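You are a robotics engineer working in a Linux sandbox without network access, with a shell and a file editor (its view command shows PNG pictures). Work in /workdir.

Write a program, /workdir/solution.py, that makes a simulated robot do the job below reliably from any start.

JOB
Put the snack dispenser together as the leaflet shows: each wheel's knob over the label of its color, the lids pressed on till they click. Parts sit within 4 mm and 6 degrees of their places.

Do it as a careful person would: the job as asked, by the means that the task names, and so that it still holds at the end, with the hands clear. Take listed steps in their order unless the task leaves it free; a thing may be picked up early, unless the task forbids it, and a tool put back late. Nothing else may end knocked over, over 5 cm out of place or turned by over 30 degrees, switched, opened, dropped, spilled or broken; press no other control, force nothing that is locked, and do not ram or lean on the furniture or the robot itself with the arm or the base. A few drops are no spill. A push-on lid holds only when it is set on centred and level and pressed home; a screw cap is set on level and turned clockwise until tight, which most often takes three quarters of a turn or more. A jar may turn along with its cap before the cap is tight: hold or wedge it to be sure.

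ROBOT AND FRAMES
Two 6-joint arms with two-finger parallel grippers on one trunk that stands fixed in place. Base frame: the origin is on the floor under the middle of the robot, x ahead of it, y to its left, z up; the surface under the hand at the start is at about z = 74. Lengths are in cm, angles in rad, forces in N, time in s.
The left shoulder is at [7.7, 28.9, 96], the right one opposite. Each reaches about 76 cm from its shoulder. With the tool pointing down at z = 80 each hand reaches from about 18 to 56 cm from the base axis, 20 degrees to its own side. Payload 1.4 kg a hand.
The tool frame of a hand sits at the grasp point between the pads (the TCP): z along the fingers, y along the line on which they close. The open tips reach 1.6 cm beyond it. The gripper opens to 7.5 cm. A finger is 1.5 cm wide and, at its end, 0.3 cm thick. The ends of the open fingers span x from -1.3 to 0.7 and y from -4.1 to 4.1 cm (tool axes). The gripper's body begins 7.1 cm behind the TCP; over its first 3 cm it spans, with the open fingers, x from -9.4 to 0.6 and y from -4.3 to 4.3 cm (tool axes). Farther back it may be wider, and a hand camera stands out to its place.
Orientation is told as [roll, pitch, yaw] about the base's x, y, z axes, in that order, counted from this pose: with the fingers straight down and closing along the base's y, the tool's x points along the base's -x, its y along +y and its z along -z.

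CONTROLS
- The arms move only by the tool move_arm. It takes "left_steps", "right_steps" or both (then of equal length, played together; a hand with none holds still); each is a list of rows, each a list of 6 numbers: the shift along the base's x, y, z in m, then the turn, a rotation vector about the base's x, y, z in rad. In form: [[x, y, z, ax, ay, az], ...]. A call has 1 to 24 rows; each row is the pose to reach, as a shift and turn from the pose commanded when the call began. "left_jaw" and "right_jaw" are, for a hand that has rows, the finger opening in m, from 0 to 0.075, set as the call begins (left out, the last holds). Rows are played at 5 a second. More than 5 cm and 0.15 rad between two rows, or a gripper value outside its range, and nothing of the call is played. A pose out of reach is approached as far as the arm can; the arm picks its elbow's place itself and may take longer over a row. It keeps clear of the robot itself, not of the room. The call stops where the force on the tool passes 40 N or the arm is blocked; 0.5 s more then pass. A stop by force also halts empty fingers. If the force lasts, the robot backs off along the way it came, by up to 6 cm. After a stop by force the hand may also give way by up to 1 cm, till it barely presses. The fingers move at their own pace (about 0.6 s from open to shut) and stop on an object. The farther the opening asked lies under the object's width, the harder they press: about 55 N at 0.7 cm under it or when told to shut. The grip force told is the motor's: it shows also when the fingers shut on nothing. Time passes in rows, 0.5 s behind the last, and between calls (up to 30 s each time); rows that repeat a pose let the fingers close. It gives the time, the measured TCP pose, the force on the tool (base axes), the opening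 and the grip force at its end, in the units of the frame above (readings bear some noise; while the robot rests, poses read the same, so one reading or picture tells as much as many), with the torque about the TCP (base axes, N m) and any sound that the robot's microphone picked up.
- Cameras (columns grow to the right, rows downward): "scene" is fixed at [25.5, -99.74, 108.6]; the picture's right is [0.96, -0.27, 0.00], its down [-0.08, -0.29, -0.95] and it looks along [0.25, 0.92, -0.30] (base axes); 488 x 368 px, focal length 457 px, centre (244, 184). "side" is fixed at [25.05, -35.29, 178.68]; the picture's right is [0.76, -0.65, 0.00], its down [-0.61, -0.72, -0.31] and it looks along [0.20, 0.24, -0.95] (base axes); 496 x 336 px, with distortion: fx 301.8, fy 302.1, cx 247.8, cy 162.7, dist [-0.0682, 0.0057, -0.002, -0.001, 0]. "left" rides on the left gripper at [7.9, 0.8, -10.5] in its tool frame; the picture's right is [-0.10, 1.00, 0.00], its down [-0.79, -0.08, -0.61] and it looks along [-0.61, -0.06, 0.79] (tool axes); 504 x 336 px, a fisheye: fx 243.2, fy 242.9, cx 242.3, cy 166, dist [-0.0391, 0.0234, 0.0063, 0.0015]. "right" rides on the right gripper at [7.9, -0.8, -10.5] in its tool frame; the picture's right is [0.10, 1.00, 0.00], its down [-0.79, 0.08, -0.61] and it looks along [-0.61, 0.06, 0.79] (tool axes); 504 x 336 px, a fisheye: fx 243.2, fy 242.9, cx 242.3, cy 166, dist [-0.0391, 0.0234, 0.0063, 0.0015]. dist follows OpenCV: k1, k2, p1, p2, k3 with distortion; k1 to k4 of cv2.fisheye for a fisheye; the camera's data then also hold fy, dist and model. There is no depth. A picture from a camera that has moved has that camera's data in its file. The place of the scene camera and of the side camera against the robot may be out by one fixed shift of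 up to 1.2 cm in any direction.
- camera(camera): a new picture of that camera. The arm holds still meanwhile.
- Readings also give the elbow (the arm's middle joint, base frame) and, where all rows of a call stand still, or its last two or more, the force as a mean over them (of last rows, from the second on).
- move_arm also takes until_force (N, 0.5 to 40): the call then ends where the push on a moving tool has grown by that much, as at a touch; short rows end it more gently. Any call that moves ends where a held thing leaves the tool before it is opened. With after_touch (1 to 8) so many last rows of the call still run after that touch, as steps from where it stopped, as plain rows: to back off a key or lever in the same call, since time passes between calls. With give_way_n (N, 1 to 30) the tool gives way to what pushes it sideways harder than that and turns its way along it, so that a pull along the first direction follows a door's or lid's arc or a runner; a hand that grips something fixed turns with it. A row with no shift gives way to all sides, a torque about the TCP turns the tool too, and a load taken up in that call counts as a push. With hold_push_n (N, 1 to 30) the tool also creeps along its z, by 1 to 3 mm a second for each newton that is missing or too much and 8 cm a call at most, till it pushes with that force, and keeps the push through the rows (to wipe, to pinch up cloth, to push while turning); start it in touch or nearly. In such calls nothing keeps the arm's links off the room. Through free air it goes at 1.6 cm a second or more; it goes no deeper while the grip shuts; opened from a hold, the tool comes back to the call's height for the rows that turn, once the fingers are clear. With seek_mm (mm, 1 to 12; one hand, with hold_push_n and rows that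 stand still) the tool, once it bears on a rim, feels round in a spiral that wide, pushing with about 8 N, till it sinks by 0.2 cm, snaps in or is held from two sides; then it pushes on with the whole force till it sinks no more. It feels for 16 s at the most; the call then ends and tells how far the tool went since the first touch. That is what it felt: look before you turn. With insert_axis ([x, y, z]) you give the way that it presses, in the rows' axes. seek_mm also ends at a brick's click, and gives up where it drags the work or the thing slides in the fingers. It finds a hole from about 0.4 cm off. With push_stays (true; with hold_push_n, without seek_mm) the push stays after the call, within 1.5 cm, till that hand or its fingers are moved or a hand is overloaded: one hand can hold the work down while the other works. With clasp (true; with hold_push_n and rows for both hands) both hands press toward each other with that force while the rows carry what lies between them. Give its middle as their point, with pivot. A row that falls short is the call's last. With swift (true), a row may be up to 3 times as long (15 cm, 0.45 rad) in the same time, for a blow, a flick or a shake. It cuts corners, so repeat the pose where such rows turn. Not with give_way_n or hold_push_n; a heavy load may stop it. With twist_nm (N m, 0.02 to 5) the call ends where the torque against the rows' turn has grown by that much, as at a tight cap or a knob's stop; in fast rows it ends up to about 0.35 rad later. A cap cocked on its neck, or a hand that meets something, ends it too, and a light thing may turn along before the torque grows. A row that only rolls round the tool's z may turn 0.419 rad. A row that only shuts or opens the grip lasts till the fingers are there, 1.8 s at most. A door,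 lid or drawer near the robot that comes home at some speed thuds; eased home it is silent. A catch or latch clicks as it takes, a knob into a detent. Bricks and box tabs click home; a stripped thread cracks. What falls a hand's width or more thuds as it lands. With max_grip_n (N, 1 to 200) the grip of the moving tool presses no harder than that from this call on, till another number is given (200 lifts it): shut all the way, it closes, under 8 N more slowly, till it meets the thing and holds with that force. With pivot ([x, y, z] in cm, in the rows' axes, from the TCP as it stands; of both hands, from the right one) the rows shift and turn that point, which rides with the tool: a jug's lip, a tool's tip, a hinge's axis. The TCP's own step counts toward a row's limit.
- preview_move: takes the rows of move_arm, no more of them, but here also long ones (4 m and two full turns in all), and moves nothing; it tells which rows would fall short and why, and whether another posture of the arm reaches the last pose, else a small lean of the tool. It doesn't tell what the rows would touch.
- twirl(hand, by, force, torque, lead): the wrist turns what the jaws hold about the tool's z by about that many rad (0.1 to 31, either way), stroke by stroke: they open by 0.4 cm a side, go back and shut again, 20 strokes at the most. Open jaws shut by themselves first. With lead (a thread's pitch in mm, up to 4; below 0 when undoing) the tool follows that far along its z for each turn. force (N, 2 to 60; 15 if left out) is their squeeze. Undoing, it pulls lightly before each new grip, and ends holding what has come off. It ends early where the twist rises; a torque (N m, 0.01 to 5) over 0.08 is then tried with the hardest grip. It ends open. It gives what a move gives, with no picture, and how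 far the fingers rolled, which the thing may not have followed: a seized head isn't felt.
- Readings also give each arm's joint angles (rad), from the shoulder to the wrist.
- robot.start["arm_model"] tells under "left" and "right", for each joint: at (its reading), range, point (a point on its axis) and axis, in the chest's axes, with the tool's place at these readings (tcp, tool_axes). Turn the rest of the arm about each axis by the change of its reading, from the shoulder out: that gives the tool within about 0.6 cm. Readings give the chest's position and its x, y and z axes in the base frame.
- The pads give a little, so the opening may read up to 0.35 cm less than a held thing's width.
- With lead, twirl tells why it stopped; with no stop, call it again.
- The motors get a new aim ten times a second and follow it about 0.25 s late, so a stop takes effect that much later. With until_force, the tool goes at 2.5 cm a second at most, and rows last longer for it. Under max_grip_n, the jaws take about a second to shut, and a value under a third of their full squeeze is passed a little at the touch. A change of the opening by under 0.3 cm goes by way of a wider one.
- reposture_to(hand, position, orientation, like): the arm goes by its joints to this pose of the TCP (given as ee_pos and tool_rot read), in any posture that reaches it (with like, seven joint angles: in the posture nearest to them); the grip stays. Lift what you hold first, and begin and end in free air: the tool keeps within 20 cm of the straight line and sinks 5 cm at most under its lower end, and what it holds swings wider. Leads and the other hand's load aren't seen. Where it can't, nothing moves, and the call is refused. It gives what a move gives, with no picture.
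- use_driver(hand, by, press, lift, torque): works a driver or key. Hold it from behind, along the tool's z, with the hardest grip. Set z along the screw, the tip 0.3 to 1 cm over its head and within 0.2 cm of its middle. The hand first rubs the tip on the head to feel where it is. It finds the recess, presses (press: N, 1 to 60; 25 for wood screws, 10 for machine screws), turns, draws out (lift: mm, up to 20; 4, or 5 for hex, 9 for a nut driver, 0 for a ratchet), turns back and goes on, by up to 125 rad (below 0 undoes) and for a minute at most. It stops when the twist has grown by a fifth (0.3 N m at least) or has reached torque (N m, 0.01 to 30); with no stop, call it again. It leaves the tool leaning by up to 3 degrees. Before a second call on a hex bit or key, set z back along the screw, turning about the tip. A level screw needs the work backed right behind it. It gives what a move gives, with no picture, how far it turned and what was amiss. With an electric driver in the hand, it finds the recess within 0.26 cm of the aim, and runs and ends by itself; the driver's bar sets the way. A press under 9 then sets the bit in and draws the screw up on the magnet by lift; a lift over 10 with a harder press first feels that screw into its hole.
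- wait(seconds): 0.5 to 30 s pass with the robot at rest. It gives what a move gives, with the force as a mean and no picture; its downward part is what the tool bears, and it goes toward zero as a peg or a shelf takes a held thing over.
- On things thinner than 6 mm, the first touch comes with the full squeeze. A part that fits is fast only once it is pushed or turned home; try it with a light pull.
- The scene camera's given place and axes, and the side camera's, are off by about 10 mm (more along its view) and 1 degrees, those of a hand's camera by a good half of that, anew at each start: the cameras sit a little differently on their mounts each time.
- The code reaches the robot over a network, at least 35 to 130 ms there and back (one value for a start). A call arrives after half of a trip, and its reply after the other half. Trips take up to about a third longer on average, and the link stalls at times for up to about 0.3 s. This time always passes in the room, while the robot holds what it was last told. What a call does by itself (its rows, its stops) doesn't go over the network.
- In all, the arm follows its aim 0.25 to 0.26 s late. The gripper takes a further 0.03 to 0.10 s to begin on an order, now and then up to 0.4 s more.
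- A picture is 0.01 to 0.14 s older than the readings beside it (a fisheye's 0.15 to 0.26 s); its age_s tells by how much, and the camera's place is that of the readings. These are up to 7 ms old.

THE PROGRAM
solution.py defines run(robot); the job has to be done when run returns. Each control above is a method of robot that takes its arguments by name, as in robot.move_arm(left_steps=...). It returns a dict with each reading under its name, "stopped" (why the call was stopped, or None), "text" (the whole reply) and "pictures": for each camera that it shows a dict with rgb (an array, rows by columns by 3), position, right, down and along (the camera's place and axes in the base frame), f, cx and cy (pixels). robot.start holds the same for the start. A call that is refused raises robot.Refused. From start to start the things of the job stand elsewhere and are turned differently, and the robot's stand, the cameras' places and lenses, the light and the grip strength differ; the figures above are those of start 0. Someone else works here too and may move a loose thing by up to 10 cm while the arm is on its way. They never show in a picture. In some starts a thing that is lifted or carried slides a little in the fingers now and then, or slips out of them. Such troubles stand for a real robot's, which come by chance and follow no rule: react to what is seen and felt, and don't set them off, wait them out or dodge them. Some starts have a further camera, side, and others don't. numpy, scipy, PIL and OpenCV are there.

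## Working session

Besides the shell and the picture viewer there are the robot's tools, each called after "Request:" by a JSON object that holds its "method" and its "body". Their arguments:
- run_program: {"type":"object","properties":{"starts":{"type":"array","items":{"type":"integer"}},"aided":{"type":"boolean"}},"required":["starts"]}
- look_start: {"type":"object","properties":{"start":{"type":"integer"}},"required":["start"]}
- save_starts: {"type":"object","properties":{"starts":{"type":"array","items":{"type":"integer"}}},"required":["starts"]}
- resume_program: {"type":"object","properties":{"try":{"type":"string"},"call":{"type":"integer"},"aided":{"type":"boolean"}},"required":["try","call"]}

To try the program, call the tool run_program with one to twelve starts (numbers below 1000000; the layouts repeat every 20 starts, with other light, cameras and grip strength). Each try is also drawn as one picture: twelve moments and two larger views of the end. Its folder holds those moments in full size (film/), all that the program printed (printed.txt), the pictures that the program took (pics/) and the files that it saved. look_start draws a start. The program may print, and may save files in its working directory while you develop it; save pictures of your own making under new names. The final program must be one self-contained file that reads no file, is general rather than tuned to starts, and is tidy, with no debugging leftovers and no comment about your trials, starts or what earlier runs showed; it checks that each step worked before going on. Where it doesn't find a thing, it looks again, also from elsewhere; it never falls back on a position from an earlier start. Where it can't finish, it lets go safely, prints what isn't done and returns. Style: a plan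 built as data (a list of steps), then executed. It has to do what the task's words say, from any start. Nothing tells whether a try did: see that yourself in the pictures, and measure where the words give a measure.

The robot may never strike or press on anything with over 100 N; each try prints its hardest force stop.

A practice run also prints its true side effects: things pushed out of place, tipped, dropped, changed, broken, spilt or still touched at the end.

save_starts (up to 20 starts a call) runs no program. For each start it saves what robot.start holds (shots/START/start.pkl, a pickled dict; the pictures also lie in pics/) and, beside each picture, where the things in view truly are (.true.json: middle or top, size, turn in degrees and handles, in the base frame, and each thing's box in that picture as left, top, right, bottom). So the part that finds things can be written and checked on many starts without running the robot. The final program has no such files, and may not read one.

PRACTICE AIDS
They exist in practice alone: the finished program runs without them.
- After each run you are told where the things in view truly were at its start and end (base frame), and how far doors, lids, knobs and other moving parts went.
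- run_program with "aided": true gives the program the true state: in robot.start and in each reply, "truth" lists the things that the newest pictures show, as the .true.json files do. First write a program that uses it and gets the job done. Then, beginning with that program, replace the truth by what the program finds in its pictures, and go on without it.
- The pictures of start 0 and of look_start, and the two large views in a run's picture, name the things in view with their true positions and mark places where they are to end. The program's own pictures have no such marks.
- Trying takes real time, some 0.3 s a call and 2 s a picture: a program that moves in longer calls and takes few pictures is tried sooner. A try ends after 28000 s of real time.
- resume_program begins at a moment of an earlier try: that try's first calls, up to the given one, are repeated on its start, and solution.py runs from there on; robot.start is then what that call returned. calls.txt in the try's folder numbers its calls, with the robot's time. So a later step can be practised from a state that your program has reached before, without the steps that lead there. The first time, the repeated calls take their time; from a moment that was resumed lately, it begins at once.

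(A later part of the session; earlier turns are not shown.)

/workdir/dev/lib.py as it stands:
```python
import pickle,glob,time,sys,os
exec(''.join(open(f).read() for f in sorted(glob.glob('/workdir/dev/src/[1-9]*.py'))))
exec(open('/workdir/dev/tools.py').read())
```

View /workdir/v/a.png

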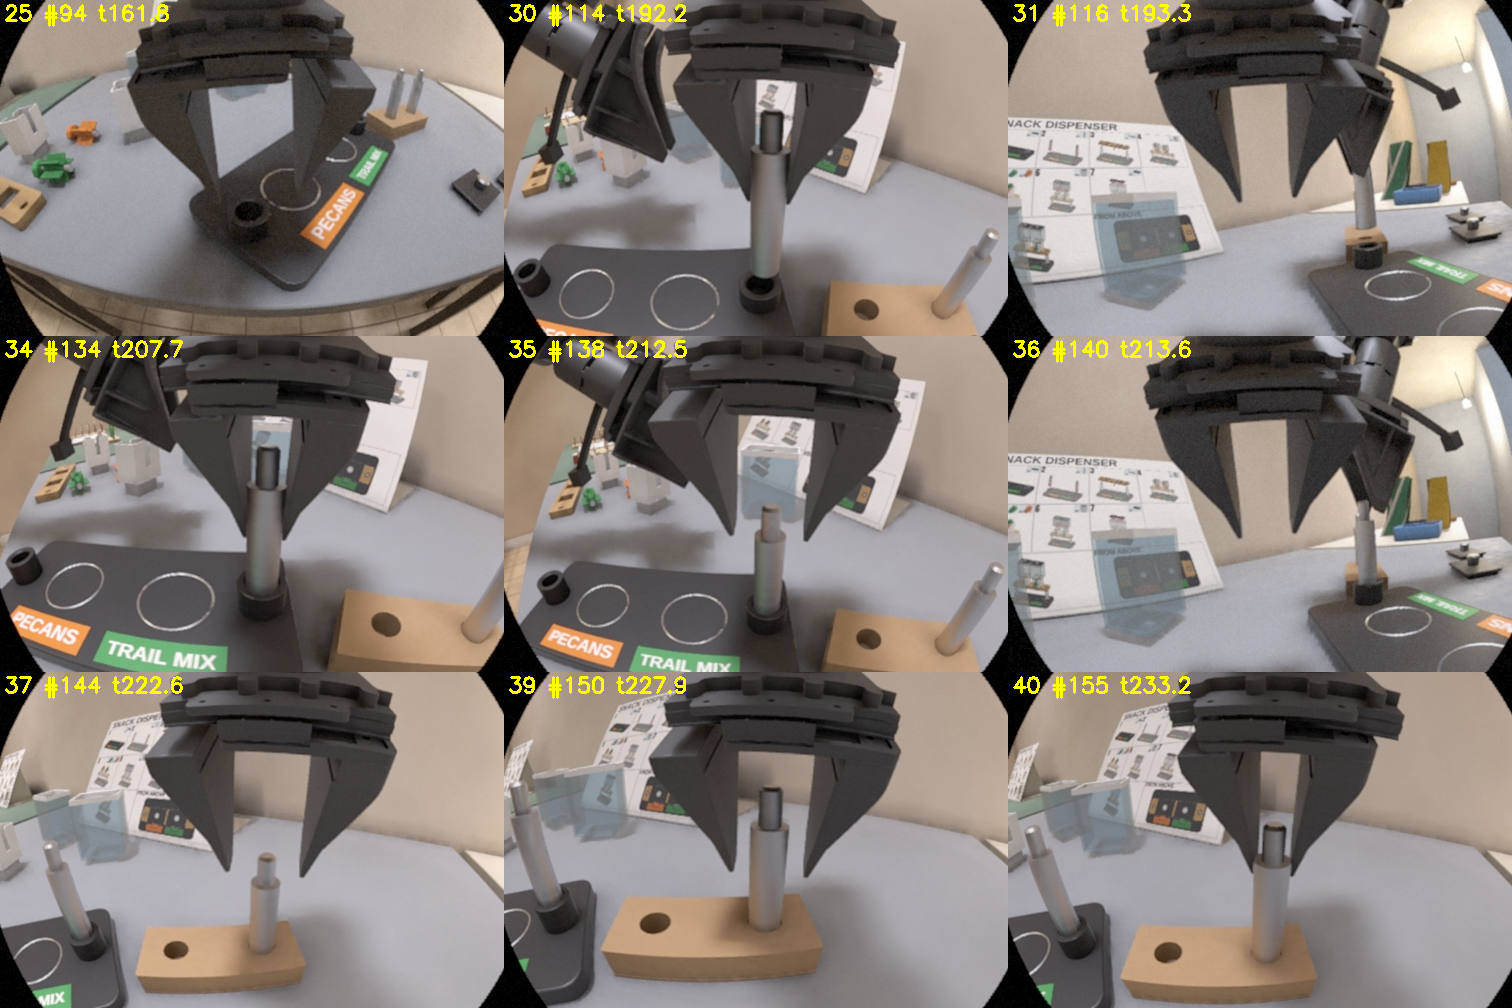

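```bash
cd /workdir/dev; cat src/3_vision.py; sed -n 135,186p src/4_world.py; cat log.py tools.py
```

```text
# -------------------------------------------------------------------- vision

Edges = namedtuple('Edges', 'points pixels normals slopes lit weights')
Fit = namedtuple('Fit', 'step info pull support count')
BEARINGS = unit(np.array([v for v in product((-3, -1, 1, 3), repeat=3) if norm(v) > 2], float))


def camera_pose(picture):
    axes = np.array([picture['right'], picture['down'], picture['along']]).T
    return pose(Rotation.from_matrix(axes).as_matrix(), picture['position'])


def hidden(points, eye, bodies):
    """Which points the solids of the (shape, pose) pairs hide from the eye."""
    out = np.zeros(len(points), bool)
    for shape, T in bodies:
        if len(shape.planes) and len(points):
            local = place(inv(T), points)
            depth = -(shape.planes[..., :3] @ local.T + shape.planes[..., 3:] + 0.03)
            rate = shape.planes[..., :3] @ (place(inv(T), [eye]) - local).T + 1e-12
            t = depth / rate
            out |= (np.where(rate < 0, t, 0).max(1) < np.where(rate > 0, t, 1).min(1).clip(max=1)).any(0)
    return out


def facing(shape, T, eye):
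    """The shape's edge points and their ways as an eye sees them, and which it does not see end-on."""
    points, ways = place(T, shape.points), shape.ways @ T[:3, :3].T
    across = np.cross(ways, unit(points - eye))
    return points + unit(across) * shape.radius[:, None], ways, norm(across) > 0.3


@lru_cache
def probes(shape):
    """For each of the bearings: some edge points seen from there, then as many a little farther along."""
    out = []
    for eye in 40 * BEARINGS:
        points, ways, seen = facing(shape, pose(), eye)
        seen = np.flatnonzero(seen & ~hidden(points, eye, [(shape, pose())]))
        pick = seen[np.linspace(0, len(seen) - 1, 48).astype(int)]
        out.append(np.r_[points[pick], points[pick] + 0.1 * ways[pick]])
    return np.array(out)


def match(offsets, strengths, expected, sigma):
    """The likely offset of each edge point, and how sure that is."""
    p = strengths * np.exp(-0.5 * ((offsets - expected[:, None]) / sigma) ** 2)
    total = p.sum(1)
    return (p * offsets).sum(1) / (total + 1e-9), total / (total + 0.15)


def likeness(tones, kind):
    """How well tones, taken against the table's, suit a kind of surface. Shade makes all warmer."""
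    tones = tones + 0.12 * np.minimum(tones[:, :1], 0) * [0, 1, 0]
    low, high = np.transpose(TINTS[kind])
    return np.clip(0.5 + np.minimum(tones - low, high - tones) / [0.4, 0.04, 0.05], 0, 1).prod(1)


class View:
    """A fisheye picture and the pose T that its camera is believed to have."""

    def __init__(self, picture):
        self.T = camera_pose(picture)
        self.focal = np.array([picture['f'], picture.get('fy', picture['f'])])
        self.centre = np.array([picture['cx'], picture['cy']])
        self.bend = np.r_[np.array(picture['dist'])[::-1], 1]
        self.rgb = cv2.GaussianBlur(picture['rgb'].astype(np.float32), (0, 0), 0.5)
        self.size = np.array(self.rgb.shape[1::-1])
        light = self.rgb.mean(2)
        level = cv2.GaussianBlur(light, (0, 0), 6)[..., None] + 50
        colours = np.dstack([light, self.rgb[..., 0] - self.rgb[..., 2], 1.5 * (self.rgb[..., 1] - light)])
        self.gx, self.gy = [cv2.Scharr(colours, -1, *order, scale=1 / 32) / level for order in ((1, 0), (0, 1))]

    def pixels(self, points):
        c = (points - self.T[:3, 3]) @ self.T[:3, :3]
        r = np.hypot(c[..., 0], c[..., 1]) + 1e-9
        angle = np.minimum(np.arctan2(r, c[..., 2]), 1.5)
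        return c[..., :2] * (angle * np.polyval(self.bend, angle ** 2) / r)[..., None] * self.focal + self.centre

    def inside(self, pixels):
        return ((pixels > 3) & (pixels < self.size - 4)).all(-1) & (norm(pixels - self.centre) < 262)

    @cached_property
    def tones(self):
        """Lightness, warmth and greenness, as logarithms."""
        r, g, b = np.log(cv2.GaussianBlur(self.rgb, (0, 0), 1.0) + 8).transpose(2, 0, 1)
        return np.dstack([(r + g + b) / 3, r - b, g - (r + b) / 2])

    def sample(self, points, hiders, outlines=()):
        """Which points are in plain view and outside the outlines, and the tones there."""
        covered = np.zeros(self.rgb.shape[:2], np.uint8)
        for outline in map(self.pixels, outlines):
            if self.inside(outline).any():
                cv2.fillConvexPoly(covered, cv2.convexHull(outline.round().astype(np.int32)), 1)
        pixels = self.pixels(points)
        keep = np.flatnonzero(self.inside(pixels))
        columns, rows = pixels[keep].round().astype(int).T
        free = (covered[rows, columns] == 0) & ~hidden(points[keep], self.T[:3, 3], hiders)
        return keep[free], self.tones[rows[free], columns[free]]

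    def edges(self, shape, T, hiders):
        """The shape's edge points in view; slopes are pixels per twist of the shape."""
        eye = self.T[:3, 3]
        points, ways, seen = facing(shape, T, eye)
        keep = np.flatnonzero(seen & self.inside(self.pixels(points)))
        keep = keep[~hidden(points[keep], eye, [(shape, T)] + hiders)]
        points, pixels = points[keep], self.pixels(points[keep])
        moves = np.stack([(self.pixels(points + 0.01 * axis) - pixels) / 0.01 for axis in np.eye(3)], -1)
        along = np.einsum('nij,nj->ni', moves, ways[keep])
        normals = unit(along)[:, ::-1] * [-1, 1]
        lit = np.sign(np.einsum('ni,nij,nj->n', normals, moves, shape.lit[keep] @ T[:3, :3].T))
        slopes = np.concatenate([moves, np.cross((points - T[:3, 3])[:, None], moves)], -1)
        return Edges(points, pixels, normals, slopes, lit, np.minimum(1, norm(along) * Shape.SPACING / 4))

    def peaks(self, edges, reach):
        """Offsets and strengths of the picture's edges along each normal."""
        steps = np.arange(-reach - 0.5, reach + 0.6, 0.5)
        n = edges.normals
        tangents = n[:, ::-1] * [1, -1]
        gx = gy = 0
        for shift in (-1.3, 0, 1.3):
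            at = ((edges.pixels + shift * tangents)[:, None] + steps[:, None] * n[:, None]).astype(np.float32)
            gx = gx + cv2.remap(self.gx, at, None, cv2.INTER_CUBIC) / 3
            gy = gy + cv2.remap(self.gy, at, None, cv2.INTER_CUBIC) / 3
        across, along = [gx * u[:, 0, None, None] + gy * u[:, 1, None, None] for u in (n, tangents)]
        size = norm(across)
        before, here, after = size[:, :-2], size[:, 1:-1], size[:, 2:]
        strengths = ((here > before) & (here >= after)) * here ** 2 / (here ** 2 + 0.015 ** 2)
        strengths *= np.exp(-(norm(along)[:, 1:-1] / (here + 1e-6) / 0.45) ** 2)
        strengths *= np.where(across[:, 1:-1, 0] * edges.lit[:, None] < -0.5 * here, 0.15, 1)
        fine = (before - after) / np.minimum(before - 2 * here + after, -1e-9)
        return steps[1:-1] + 0.25 * np.clip(fine, -1, 1), strengths

    @cached_property
    def edge_maps(self):
        """Edge strength in eight directions, blurred much and little."""
        maps = {2.6: [], 1.2: []}
        for angle in np.arange(8) * np.pi / 8:
            c, s = np.cos(angle), np.sin(angle)
            across, along = ((self.gx * c + self.gy * s) ** 2).sum(2), ((self.gy * c - self.gx * s) ** 2).sum(2)
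            strength = np.maximum(across - 3 * along, 0) / (across + 0.025 ** 2)
            for blur, layers in maps.items():
                layer = cv2.GaussianBlur(strength, (0, 0), blur)
                layers.append(np.pad(layer - cv2.blur(layer, (21, 21)), 1))
        return np.array(list(maps.values()), np.float16)

    def strength(self, level, pixels, normals, mask=None):
        """The mean edge strength for each set of pixels."""
        layers = np.round(np.arctan2(normals[..., 1], normals[..., 0]) / np.pi * 8).astype(int) % 8
        columns, rows = np.moveaxis(np.clip(np.round(pixels) + 1, 0, self.size + 1).astype(int), -1, 0)
        found = self.edge_maps[level, layers, rows, columns].astype(np.float32)
        return (found if mask is None else found * mask[rows, columns]).mean(-1)

    def rate(self, level, shape, poses, mask):
        """How well a shape's edges lie on the picture's, for each of many poses."""
        eyes = np.einsum('nji,nj->ni', poses[:, :3, :3], self.T[:3, 3] - poses[:, :3, 3])
        pixels, ahead = np.split(self.pixels(place(poses, probes(shape)[(eyes @ BEARINGS.T).argmax(1)])), 2, 1)
        return self.strength(level, pixels, (ahead - pixels)[..., ::-1] * [-1, 1], mask)

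    def search(self, edges, spread):
        """The twist, of those that the spread allows, that lays most edge points on edges."""
        pick = slice(None, None, 1 + len(edges.points) // 110)
        pixels, slopes, normals = edges.pixels[pick], edges.slopes[pick], edges.normals[pick]
        values, vectors = np.linalg.eigh(spread)
        root = vectors * np.sqrt(np.maximum(values, 0))
        rng = np.random.default_rng(0)
        best = np.zeros((1, 6))
        for level, scale, tries, keep in ((0, 1.1, 1500, 40), (0, 0.3, 25, 30), (1, 0.15, 30, 15), (1, 0.07, 40, 1)):
            draws = np.vstack([best, np.repeat(best, tries, 0) + scale * rng.normal(size=(len(best) * tries, 6))])
            moved = pixels + np.einsum('nij,kj->kni', slopes, draws @ root.T, optimize=True)
            score = self.strength(level, moved, normals) - 0.001 * (draws ** 2).sum(1)
            best = draws[np.argsort(-score)[:keep]]
        return root @ best[0]

    def fit(self, shape, T, spread, hiders):
        """Fits the shape near T. Gives the twist, and its evidence in information form."""
        edges = self.edges(shape, T, hiders)
        if len(edges.points) < 12:
            return None
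        doubt = np.sqrt(np.einsum('nij,jk,nik->', edges.slopes, spread, edges.slopes) / len(edges.points))
        step = self.search(edges, spread) if doubt > 3 else np.zeros(6)
        for reach, sigmas in ((5, (2.2, 1.9, 1.6, 1.4, 1.2)), (3, (1.1, 1.0, 0.9, 0.8, 0.7, 0.7))):
            edges = self.edges(shape, twist(T, step), hiders)
            if len(edges.points) < 12:
                return None
            offsets, strengths = self.peaks(edges, reach)
            H = np.einsum('ni,nij->nj', edges.normals, edges.slopes)
            offsets = offsets + (H @ step)[:, None]
            for sigma in sigmas:
                found, sure = match(offsets, strengths, H @ step, sigma)
                weighted = H.T * sure * edges.weights / max(sigma, 1.0) ** 2
                info, pull = weighted @ H, weighted @ found
                step = spread @ np.linalg.solve(np.eye(6) + info @ spread, pull)
        return Fit(step, info, pull, np.average(sure, weights=edges.weights), edges.weights.sum())
            return np.eye(4), np.zeros((6, len(self.P)))
        above, J = self.locate(node.parent)
        T = above @ node.T
        J = lever(T[:3, 3] - above[:3, 3]) @ J
        J[:, node.span] += both_ways(above) @ node.slope
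        return T, J

    def where(self, node):
        return np.eye(4) if node is None else self.where(node.parent) @ node.T

    def between(self, node, other):
        """The node's pose, and the slope of its twist against the other node."""
        (T, J), (base, K) = self.locate(node), self.locate(other)
        return T, J - lever(T[:3, 3] - base[:3, 3]) @ K

    def hand_over(self, node, parent):
        """Changes the node's parent and keeps what is known of its pose."""
        T, J = self.between(node, parent)
        above = self.where(parent)
        change = np.eye(len(self.P))
        change[node.span] = both_ways(above).T @ J
        self.P = change @ self.P @ change.T
        node.parent, node.T = parent, inv(above) @ T

    def update(self, A, info, pull):
        """Takes in evidence about the twist A @ state."""
        gain = self.P @ A.T @ np.linalg.inv(np.eye(len(A)) + info @ A @ self.P @ A.T)
        step = gain @ pull
        self.P = self.P - gain @ info @ A @ self.P
        self.P = (self.P + self.P.T) / 2
        for node in self.nodes:
            node.nudge(step[node.span])

    def read(self, reply):
        """Takes new readings. The farther an arm went, the less its slack is the same."""
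        for hand, arm in self.arms.items():
            reading = read_pose(reply, hand)
            moved = gap(reading, arm.chain.reading)
            same = np.exp(-norm(moved[:3]) / 12 - norm(moved[3:]) / 0.6 - 0.01)
            arm.chain.reading, self.widths[hand] = reading, reply[hand + '_width']
            arm.tool.T = twist(np.eye(4), same * gap(arm.tool.T, np.eye(4)))
            self.P[arm.tool.span] *= same
            self.P[:, arm.tool.span] *= same
            self.loosen(arm.tool, (1 - same ** 2) * self.SLACK)

    def tool(self, hand):
        return self.where(self.arms[hand].tool)

    def tool_at(self, hand, q):
        """Where the tool truly is when the joints read q."""
        arm = self.arms[hand]
        return arm.base.T @ arm.chain.bent(q, arm.chain.errors) @ arm.tool.T
import re,inspect,traceback
LOG=open('log.txt','w'); NPIC=[0]; CUR=[]; T00=time.time(); TRUTH=[]; SEEN=[]; QUIET=[0]
def say(*a): print(*a,file=LOG,flush=True)
def relto(self,t):
    R=inv(self.world.where(self.foot))@self.world.where(t); S=self.seat(t.kind,CUR[0])
    return min([gap(R,S@u) for u in SEATS[t.kind].turns],key=lambda e:norm(e[3:]))
_play=Mover.play
def play(self,hand,aims,jaw=None,**o):
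    if not len(aims): return True
    a0=self.reading(hand)
    try: ok=_play(self,hand,aims,jaw,**dict(o))
    except Trouble as e: say('   PLAY TROUBLE',e,self.reply['text'][-400:]); raise
    r=self.reply
    extra=[l[:230] for l in r['text'].split('\n') if not re.match(r'(left|right|chest|time)[ _]',l) and l.strip()]
    extra=[re.sub(r': the force on the tool changed.*',' FORCE',l) for l in extra]
    if not ok: extra=[str(r['stopped'])[:300]]+extra
    if not ok and not o: say('STOP',inverse(hand,np.array(aims))[[0,-1]].round(2).tolist(),inverse(hand,self.reading(hand)).round(2))
    rel=''; t=self.world.held(hand)
    if t and CUR and t.kind in SEATS:
        e=relto(self,t)
        if norm(e[:3])<9: rel=f' rel{dg(e).round(1)}'
    if len(aims)>1 or o or not ok or extra or norm(gap(a0,self.reading(hand))[:3])>.03:
        say(f"   t{r['time_s']:.0f} #{NCALL[0]} {hand[0]} n{len(aims)} {'' if jaw is None else 'jaw%.1f'%jaw} {list(o.values()) or ''} at{self.world.tool(hand)[:3,3]} off{dg(gap(self.reading(hand),aims[-1]))[:3].round(1)}{'' if norm(gap(self.reading(hand),aims[-1])[3:])<.03 else ' R%.0f'%(norm(gap(self.reading(hand),aims[-1])[3:])/DEG)} F{np.array(r[hand+'_contact_force']).round(0)} w{r[hand+'_width']}"+rel, extra or '')
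    return ok
Mover.play=play
_see=World.see
def see(self,hand,view,t,slips):
    T0=t.T.copy(); f=_see(self,hand,view,t,slips); d=dg(gap(t.T,T0))
    if f: SEEN.append(f'{t.kind[:3]}{f.support*100:.0f}/{f.count:.0f}'+('' if margin(t,f)>0 else '!')+(str(d.round(1)) if norm(d)>1.2 else ''))
    return f
World.see=see
def snapshot(W,hand,v,tag):
    NPIC[0]+=1; v.T=W.where(W.arms[hand].camera); cv2.imwrite(f'v{NPIC[0]:03d}_{hand[0]}_{tag}.jpg',draw(v,W,2),[1,85])
_look=Scout.look
def look(self,hand,*a,**k):
    SEEN.clear(); out=_look(self,hand,*a,**k); W=self.world; tag=inspect.stack()[1].function.strip('<>')
    snapshot(W,hand,self.view,tag); say(f'  LOOK {NPIC[0]} {hand[0]} {tag}',' '.join(SEEN),['GONE '+t.kind for t in W.things if t.gone] or '')
    for h in SIDE:
        t=W.held(h)
        if t and CUR and t.kind in SEATS:
            e=relto(self,t)
            if norm(e[:3])<9:
                err=''; sup=self.supports(t.kind,CUR[0])[0]; a,b=terr(W,t),terr(W,sup)
                if a is not None and b is not None: err=f'est-true {(W.where(self.foot)[:3,:3].T@(a-b)*10).round(1)}'
                say('    REL',hand[0],f'{np.degrees(np.arctan2(*self.sight(hand,W.where(t)[:3,3])[1::-1])):.0f}',dg(e).round(1),err)
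    return out
Scout.look=look
def wrapm(cls,name,fmt):
    f=getattr(cls,name)
    def g(self,*a,**k):
        say(name.upper(),fmt(self,*a,**k),f'[{time.time()-T00:.0f}s #{NCALL[0]}]'); return f(self,*a,**k)
    setattr(cls,name,g)
def gd(g): return f'z{g.T[:3,2]} p{g.T[:3,3]} w{g.width}'
def pt(W,t):
    T=W.where(t); return f'{t.kind[:3]}({T[0,3]:.0f},{T[1,3]:.0f},{yaw_of(T)/DEG:.0f}{"" if T[2,2]>.9 else " LYING"}{"" if t.side is None else " s%d"%t.side})'
wrapm(Handler,'grip',lambda s,h,t,g:(CUR.clear() or '')+f'{pt(s.world,t)} {h} {gd(g)}')
wrapm(Handler,'set_down',lambda s,h,T:(CUR.clear() or '')+f'{s.world.held(h).kind} {h} {T[:2,3]} {yaw_of(T)/DEG:.0f}')
wrapm(Builder,'insert',lambda s,h,side:(CUR.clear(),CUR.append(side)) and f'{s.world.held(h).kind} {h} {side}')
wrapm(World,'forget',lambda W,t:pt(W,t)+' by '+inspect.stack()[2].function)
_shots=Scout.shots; ALLSHOTS=[]
def shots(self,*a):
    CUR.clear(); out=_shots(self,*a); ALLSHOTS.extend(out); say('SHOTS',len(out),[np.round(p).tolist() for p in a[1]],f'[{time.time()-T00:.0f}s]'); return out
Scout.shots=shots
def dump(self,tag):
    W=deepcopy(self.world); n=NPIC[0]+1
    for sh in Finder(W,ALLSHOTS).replay(W,ALLSHOTS): snapshot(W,sh.hand,sh.view,tag)
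    ALLSHOTS.clear(); say(tag.upper(),f'pics {n}-{NPIC[0]}',' '.join(pt(W,t)+('' if terr(W,t) is None else str((terr(W,t)*10).round().astype(int))) for t in W.things),self.labels,f'[{time.time()-T00:.0f}s]')
_survey=Scout.survey
def survey(self):
    try: _survey(self)
    finally:
        dump(self,'survey')
        if self.world.table is not None:
            ins=self.world.inland(GROUND)>0; say('TABLE',[int(GROUND[ins[:,j],j,0].min()) if ins[:,j].any() else None for j in (36,76,116)],GROUND[40,ins[40],1][[0,-1]])
Scout.survey=survey
_inspect=Builder.inspect
def inspect_(self):
    try: _inspect(self)
    finally: dump(self,'inspect'); say('FITTED',[(t.kind,t.side,dg(gap(t.T,t.home)).round(1).tolist()) for t in self.fitted()])
PLAN=[s._replace(action=inspect_) if s.action is _inspect else s for s in PLAN]
_verdict=Finder.margins
def verdict(self,world,thing,most=None):
    SEEN.clear(); m=_verdict(self,world,thing,most); v=np.mean([0]+m)
    if most is None: say(f'   VERDICT {pt(world,thing)} {v:.2f}',' '.join(x.split('[')[0][3:] for x in SEEN))
    else: BEST.append((v,pt(world,thing)))
    return m
Finder.margins=verdict; BEST=[]
_find=Finder.find
def find(self,kind,likely,rests,least):
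    BEST.clear(); t0=time.process_time(); t=_find(self,kind,likely,rests,least); say('  FIND',kind,least,'YES' if t else 'NO',len(BEST),f'{time.process_time()-t0:.0f}s',[f'{v:.2f}{p}' for v,p in sorted(BEST)[::-1][:3]]); return t
Finder.find=find
_init=Trouble.__init__
def tinit(self,*a): Exception.__init__(self,*a); say('TROUBLE',*a,[f.name for f in traceback.extract_stack()[-6:-1]],f'#{NCALL[0]}')
Trouble.__init__=tinit
MID={'foot':1.9,'bridge':.8,'leg':5.25,'chute':4.4,'canister':5.6,'lid':1.35,'block':1.3}
def terr(W,t):
    c=place(W.where(t),[(0,.065*(t.kind not in MID),MID.get(t.kind,0))])[0]; d=[c-u['centre'] for u in TRUTH if TNAMES.get(u['name'])==t.kind]
    d=[e for e in d if norm(e)<4]
    return min(d,key=norm) if d else None
def picture(self,hand):
    self.play(hand,[self.aims[hand]]); r=self.robot.camera(camera=hand); TRUTH[:]=r.get('truth',[]); self.view=View(r['pictures'][hand]); return self.view
Mover.picture=picture
NCALL=[0]
class Counted:
    def __init__(s,r): s.r=r; s.start=r.start; s.Refused=r.Refused
    def move_arm(s,**k): NCALL[0]+=1; return s.r.move_arm(**k)
    def camera(s,**k): NCALL[0]+=1; return s.r.camera(**k)
_run=run
def run(robot):
    try: _run(Counted(robot))
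    except Exception: say(traceback.format_exc()); print(traceback.format_exc()[-700:])
import pickle,time,os
np.set_printoptions(precision=2,suppress=True,linewidth=170)
TNAMES={'dispenser foot':'foot','bridge board':'bridge','steel leg':'leg','chute':'chute','orange paddle wheel':'orange','green paddle wheel':'green','clear canister':'canister','canister lid':'lid','packing block':'block'}
def true_world(things):
    W=[]
    for t in things:
        if t['name'] not in TNAMES: continue
        n=TNAMES[t['name']]; z={'leg':74.4,'green':75.88,'orange':75.58}.get(n,74.)
        W.append([n,pose(rz(np.radians(t['yaw'])),(t['centre'][0],t['centre'][1],z))])
    return W
def draw(view,world,z=2,only=None):
    o=cv2.resize((255*(view.rgb[:,:,::-1].clip(0,255)/255.)**.7).astype(np.uint8),None,fx=z,fy=z,interpolation=cv2.INTER_CUBIC)
    for t in world.things:
        if only and t not in only: continue
        m=view.edges(t.shape,world.where(t),world.hiders(t))
        if not len(m.points): continue
        pos,w=view.peaks(m,3); _,q=match(pos,w,np.zeros(len(pos)),.8)
        for p,k in zip(m.pixels,q): cv2.circle(o,tuple(int(x) for x in ((p+.5)*z-.5)*16),12,(0,255,0) if k>.5 else (0,0,255),-1,cv2.LINE_AA,4)
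    return np.ascontiguousarray(o[::-1,::-1])
def tile(ims,n):
    ims=ims+[np.zeros_like(ims[0])]*(-len(ims)%n)
    return np.vstack([np.hstack(ims[i:i+n]) for i in range(0,len(ims),n)])
def dg(v): return np.r_[v[:3]*10,np.degrees(v[3:])]
```

```bash
cd /workdir; cat > solution.py <<'E'
def run(robot):
    print(robot.start['text'][:900])
E
```

```text
(no output)
```

Request:
{"method": "resume_program", "body": {"try": "033_start229", "call": 156}}

```text
start 229: the program ran to its end; ended at 239 s after 0 calls; force stops 0; side effects: sd leg1 is still touched; picture: runs/034_start229/film.png
truly, at the start (base frame, cm): dispenser foot middle [52.0, 8.5, 75.9], turned -91.0 degrees; bridge board middle [36.5, 2.7, 74.8], turned 70.0 degrees; steel leg middle [54.1, -10.7, 79.6], turned -63.0 degrees; chute middle [52.0, 28.6, 78.4], turned -154.0 degrees; orange paddle wheel middle [50.9, 39.9, 75.6], turned 172.0 degrees; clear canister middle [67.1, 13.8, 79.6], turned 128.0 degrees; steel leg middle [57.3, -16.9, 79.6], turned -63.0 degrees; chute middle [46.6, 49.9, 78.4], turned -175.0 degrees; green paddle wheel middle [41.0, 38.8, 75.9], turned -177.0 degrees; clear canister middle [66.2, 31.1, 79.6], turned 88.0 degrees; canister lid middle [38.6, -19.9, 75.3], turned -69.0 degrees; canister lid middle [39.7, -32.5, 75.3], turned 114.0 degrees; packing block middle [55.7, -13.8, 75.3], turned -63.0 degrees
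truly, at the end (base frame, cm): dispenser foot middle [42.2, 4.0, 75.9], turned -40.0 degrees; bridge board middle [35.9, 50.1, 74.8], turned -99.0 degrees; steel leg middle [50.5, -3.0, 80.8], turned -32.0 degrees; chute middle [52.0, 28.6, 78.4], turned -154.0 degrees; orange paddle wheel middle [50.9, 39.9, 75.6], turned 172.0 degrees; clear canister middle [67.1, 13.8, 79.6], turned 128.0 degrees; steel leg middle [36.1, 10.0, 82.9], turned -27.0 degrees; chute middle [46.6, 49.9, 78.4], turned -175.0 degrees; green paddle wheel middle [41.0, 38.8, 75.9], turned -177.0 degrees; clear canister middle [66.2, 31.1, 79.6], turned 88.0 degrees; canister lid middle [38.6, -19.9, 75.3], turned -69.0 degrees; canister lid middle [39.7, -32.5, 75.3], turned 114.0 degrees; packing block middle [55.1, -13.0, 75.3], turned -64.0 degrees
time_s: 239.3
left_ee_pos: [27.94, 49.53, 100.4]
left_tool_rot: [-0.001, -0.235, 0.529]
left_contact_force: [1.6, 0.4, -0.1]
left_moment: [-0.02, -0.02, 0.0]
left_width: 2.98
left_finger_force: 0.1
left_joint angles: [-0.724, 0.037, 0.0, 1.679, 1.196, 1.524, -0.19]
left_elbow: [8.19, 31.98, 122.39]
right_ee_pos: [35.87, 10.22, 86.46]
right_tool_rot: [-0.002, -0.469, 0.944]
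right_contact_force: [1.6, -6.5, -0.5]
right_moment: [-0.14, -0.25, 0.03]
right_width: 1.84
right_finger_force: 54.2
right_joint angles: [0.932, 0.689, 0.0, 1.382, 0.602, 1.566, -0.012]
right_elbow: [17.19, -14.9, 116.4]
right joints allow a turn about the tool's z of: [2.094, -2.094]
chest position: [0.03, -0.02, 95.99]
chest axes: [[1.0, 0.0, -0.0001], [0.0, 1.0, 0.0], [0.0001, 0.0, 1.0]]
```

Request:
{"method": "resume_program", "body": {"try": "033_start229", "call": 154}}

```text
start 229: the program ran to its end; ended at 233 s after 0 calls; force stops 0; side effects: sd leg1 is still touched; picture: runs/035_start229/film.png
truly, at the start (base frame, cm): dispenser foot middle [52.0, 8.5, 75.9], turned -91.0 degrees; bridge board middle [36.5, 2.7, 74.8], turned 70.0 degrees; steel leg middle [54.1, -10.7, 79.6], turned -63.0 degrees; chute middle [52.0, 28.6, 78.4], turned -154.0 degrees; orange paddle wheel middle [50.9, 39.9, 75.6], turned 172.0 degrees; clear canister middle [67.1, 13.8, 79.6], turned 128.0 degrees; steel leg middle [57.3, -16.9, 79.6], turned -63.0 degrees; chute middle [46.6, 49.9, 78.4], turned -175.0 degrees; green paddle wheel middle [41.0, 38.8, 75.9], turned -177.0 degrees; clear canister middle [66.2, 31.1, 79.6], turned 88.0 degrees; canister lid middle [38.6, -19.9, 75.3], turned -69.0 degrees; canister lid middle [39.7, -32.5, 75.3], turned 114.0 degrees; packing block middle [55.7, -13.8, 75.3], turned -63.0 degrees
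truly, at the end (base frame, cm): dispenser foot middle [42.2, 4.0, 75.9], turned -40.0 degrees; bridge board middle [35.9, 50.1, 74.8], turned -99.0 degrees; steel leg middle [50.5, -3.0, 80.8], turned -32.0 degrees; chute middle [52.0, 28.6, 78.4], turned -154.0 degrees; orange paddle wheel middle [50.9, 39.9, 75.6], turned 172.0 degrees; clear canister middle [67.1, 13.8, 79.6], turned 128.0 degrees; steel leg middle [57.1, -17.0, 80.7], turned -65.0 degrees; chute middle [46.6, 49.9, 78.4], turned -175.0 degrees; green paddle wheel middle [41.0, 38.8, 75.9], turned -177.0 degrees; clear canister middle [66.2, 31.1, 79.6], turned 88.0 degrees; canister lid middle [38.6, -19.9, 75.3], turned -69.0 degrees; canister lid middle [39.7, -32.5, 75.3], turned 114.0 degrees; packing block middle [55.5, -13.9, 75.3], turned -63.0 degrees; leaflet middle [86.0, 18.1, 87.3], turned -91.0 degrees
time_s: 233.1
left_ee_pos: [27.95, 49.53, 100.39]
left_tool_rot: [-0.001, -0.235, 0.529]
left_contact_force: [1.7, 0.5, -0.1]
left_mean force: [0.7, 0.91, 0.18]
left_moment: [-0.02, -0.04, -0.04]
left_width: 2.98
left_finger_force: 0.1
left_joint angles: [-0.724, 0.037, 0.0, 1.679, 1.196, 1.524, -0.19]
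left_elbow: [8.21, 32.0, 122.41]
right_ee_pos: [57.49, -17.32, 84.3]
right_tool_rot: [0.049, -0.505, 0.258]
right_contact_force: [-0.5, -0.3, -3.0]
right_mean force: [0.19, 0.02, -2.9]
right_moment: [0.02, -0.05, -0.02]
right_width: 1.84
right_finger_force: 53.6
right_joint angles: [0.223, 0.806, 0.0, 1.279, 0.555, 1.506, -0.03]
right_elbow: [26.5, -25.29, 114.3]
right joints allow a turn about the tool's z of: [2.094, -2.094]
chest position: [0.02, -0.02, 95.99]
chest axes: [[1.0, 0.0, 0.0], [0.0, 1.0, 0.0], [0.0, 0.0, 1.0]]
```

Request:
{"method": "resume_program", "body": {"try": "033_start229", "call": 159}}

```text
start 229: the program ran to its end; ended at 245 s after 0 calls; force stops 0; side effects: sd leg1 is still touched; picture: runs/036_start229/film.png
truly, at the start (base frame, cm): dispenser foot middle [52.0, 8.5, 75.9], turned -91.0 degrees; bridge board middle [36.5, 2.7, 74.8], turned 70.0 degrees; steel leg middle [54.1, -10.7, 79.6], turned -63.0 degrees; chute middle [52.0, 28.6, 78.4], turned -154.0 degrees; orange paddle wheel middle [50.9, 39.9, 75.6], turned 172.0 degrees; clear canister middle [67.1, 13.8, 79.6], turned 128.0 degrees; steel leg middle [57.3, -16.9, 79.6], turned -63.0 degrees; chute middle [46.6, 49.9, 78.4], turned -175.0 degrees; green paddle wheel middle [41.0, 38.8, 75.9], turned -177.0 degrees; clear canister middle [66.2, 31.1, 79.6], turned 88.0 degrees; canister lid middle [38.6, -19.9, 75.3], turned -69.0 degrees; canister lid middle [39.7, -32.5, 75.3], turned 114.0 degrees; packing block middle [55.7, -13.8, 75.3], turned -63.0 degrees
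truly, at the end (base frame, cm): dispenser foot middle [42.2, 4.0, 75.9], turned -40.0 degrees; bridge board middle [35.9, 50.1, 74.8], turned -99.0 degrees; steel leg middle [50.5, -3.0, 80.8], turned -32.0 degrees; chute middle [52.0, 28.6, 78.4], turned -154.0 degrees; orange paddle wheel middle [50.9, 39.9, 75.6], turned 172.0 degrees; clear canister middle [67.1, 13.8, 79.6], turned 128.0 degrees; steel leg middle [36.1, 10.0, 82.9], turned -27.0 degrees; chute middle [46.6, 49.9, 78.4], turned -175.0 degrees; green paddle wheel middle [41.0, 38.8, 75.9], turned -177.0 degrees; clear canister middle [66.2, 31.1, 79.6], turned 88.0 degrees; canister lid middle [38.6, -19.9, 75.3], turned -69.0 degrees; canister lid middle [39.7, -32.5, 75.3], turned 114.0 degrees; packing block middle [55.1, -13.0, 75.3], turned -64.0 degrees; leaflet middle [86.0, 18.1, 87.3], turned -91.0 degrees
time_s: 245.1
left_ee_pos: [46.5, 28.57, 94.22]
left_tool_rot: [0.128, -0.735, -1.62]
left_contact_force: [-3.6, -1.8, -1.1]
left_mean force: [-4.7, -1.42, -0.85]
left_moment: [0.01, -0.01, -0.01]
left_width: 2.98
left_finger_force: 0.1
left_joint angles: [-0.164, 0.489, 0.0, 1.422, 1.253, 0.827, -1.744]
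left_elbow: [20.21, 32.4, 119.31]
right_ee_pos: [35.87, 10.27, 86.47]
right_tool_rot: [-0.002, -0.47, 0.946]
right_contact_force: [1.7, -4.2, -0.3]
right_mean force: [2.48, -3.93, -0.17]
right_moment: [-0.17, -0.2, 0.06]
right_width: 1.84
right_finger_force: 53.6
right_joint angles: [0.932, 0.689, 0.0, 1.382, 0.6, 1.567, -0.012]
right_elbow: [17.2, -14.89, 116.4]
right joints allow a turn about the tool's z of: [2.094, -2.094]
chest position: [0.03, -0.02, 95.99]
chest axes: [[1.0, 0.0, -0.0001], [0.0, 1.0, 0.0], [0.0001, 0.0, 1.0]]
```

```bash
cd /workdir; cp /tmp/final_v3.py solution.py; cd dev; cat rp.py; cat ../runs/033_start229/pics/$(ls ../runs/033_start229/pics | grep json | sed -n 10p); ls ../runs/033_start229/pics | head -8
```

```text
exec(open('/workdir/dev/lib.py').read())
import json,re
class Stub:
    class Refused(Exception): pass
def recorded(run):
    """camera call number -> (hand, file stem)"""
    d=glob.glob(f'/workdir/runs/{run}')[0]
    calls=[int(l.split()[0]) for l in open(d+'/calls.txt') if l.split()[-1]=='camera' or ' camera' in l]
    fs=sorted([f for f in glob.glob(d+'/pics/*.png') if not f.split('/')[-1].startswith('000_')],key=lambda f:int(f.split('/')[-1].split('_')[0]))
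    assert len(fs)==len(calls),(len(fs),len(calls))
    return list(zip(calls,fs))
def pic(f):
    p=json.load(open(f[:-4]+'.json')); p['rgb']=cv2.imread(f)[:,:,::-1].copy(); return p
class Replay(Builder):
    def __init__(s,run):
        r=Stub(); r.start=pickle.load(open(f'/workdir/shots/{run.split("start")[1]}/start.pkl','rb')); super().__init__(r); s.rec=recorded(run)
        s.mount={h:inv(read_pose(r.start,h))@camera_pose(r.start['pictures'][h]) for h in SIDE}; s.queue=[]
    def load(s,after,n):
        out=[]; W=s.world
        for c,f in [x for x in s.rec if x[0]>after][:n]:
            h='left' if 'left' in f.split('/')[-1] else 'right'; p=pic(f); r={}
            for hand,T in ((h,camera_pose(p)@inv(s.mount[h])),(OTHER[h],forward(OTHER[h],W.joints(OTHER[h],mirrored(OTHER[h],*PARKED))))):
                r[hand+'_ee_pos']=T[:3,3]; r[hand+'_tool_rot']=Rotation.from_matrix(T[:3,:3]@DOWN).as_euler('xyz'); r[hand+'_width']=3.0
            s.reply=r; W.read(r); v=View(p); W.see_fingers(h,v); out.append(Shot(h,v,r))
        return out
    def shots(s,*a):
        if not s.queue: raise Trouble('no more shots')
        s.last=s.load(*s.queue.pop(0)); return s.last
def pt(W,t):
    T=W.where(t); return f'{t.kind[:3]}({T[0,3]:.1f},{T[1,3]:.1f},{T[2,3]:.1f} '+(f'{yaw_of(T)/DEG:.0f}' if T[2,2]>.98 else f'z{T[:3,2].round(2)}')+f'{"" if t.side is None else " s%d"%t.side})'
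def overlay(W,shots,only=None,n=2,z=2,crop=None,out='/workdir/v/a.png'):
    ims=[]
    for sh in Finder(W,shots).replay(W,shots):
        if crop is None: ims.append(draw(sh.view,W,z,only))
        else:
            im=draw(sh.view,W,z,only)[::-1,::-1]; c=sh.view.pixels(np.array(crop[:3],float))*z; r=crop[3]*z
            if not sh.view.inside(c/z): continue
            ims.append(cv2.getRectSubPix(np.ascontiguousarray(im),(2*r,2*r),tuple(map(float,c)))[::-1,::-1])
    cv2.imwrite(out,tile(ims,n))
{"position": [21.63, 30.43, 107.35], "right": [0.0524, 0.9987, -0.0035], "down": [0.756, -0.0374, 0.6536], "along": [0.6526, -0.0369, -0.7569], "f": 243.2, "cx": 242.3, "cy": 166.0, "fy": 242.9, "dist": [-0.0391, 0.0234, 0.0063, 0.0015], "model": "fisheye", "age_s": 0.154}000_left.json
000_left.png
000_right.json
000_right.png
000_scene.json
000_scene.png
000_side.json
000_side.png
```

Request:
{"method": "save_starts", "body": {"starts": [229]}}

```text
shots/229: start.pkl, pics/000_scene.true.json, pics/000_right.true.json, pics/000_left.true.json, pics/000_side.true.json
```

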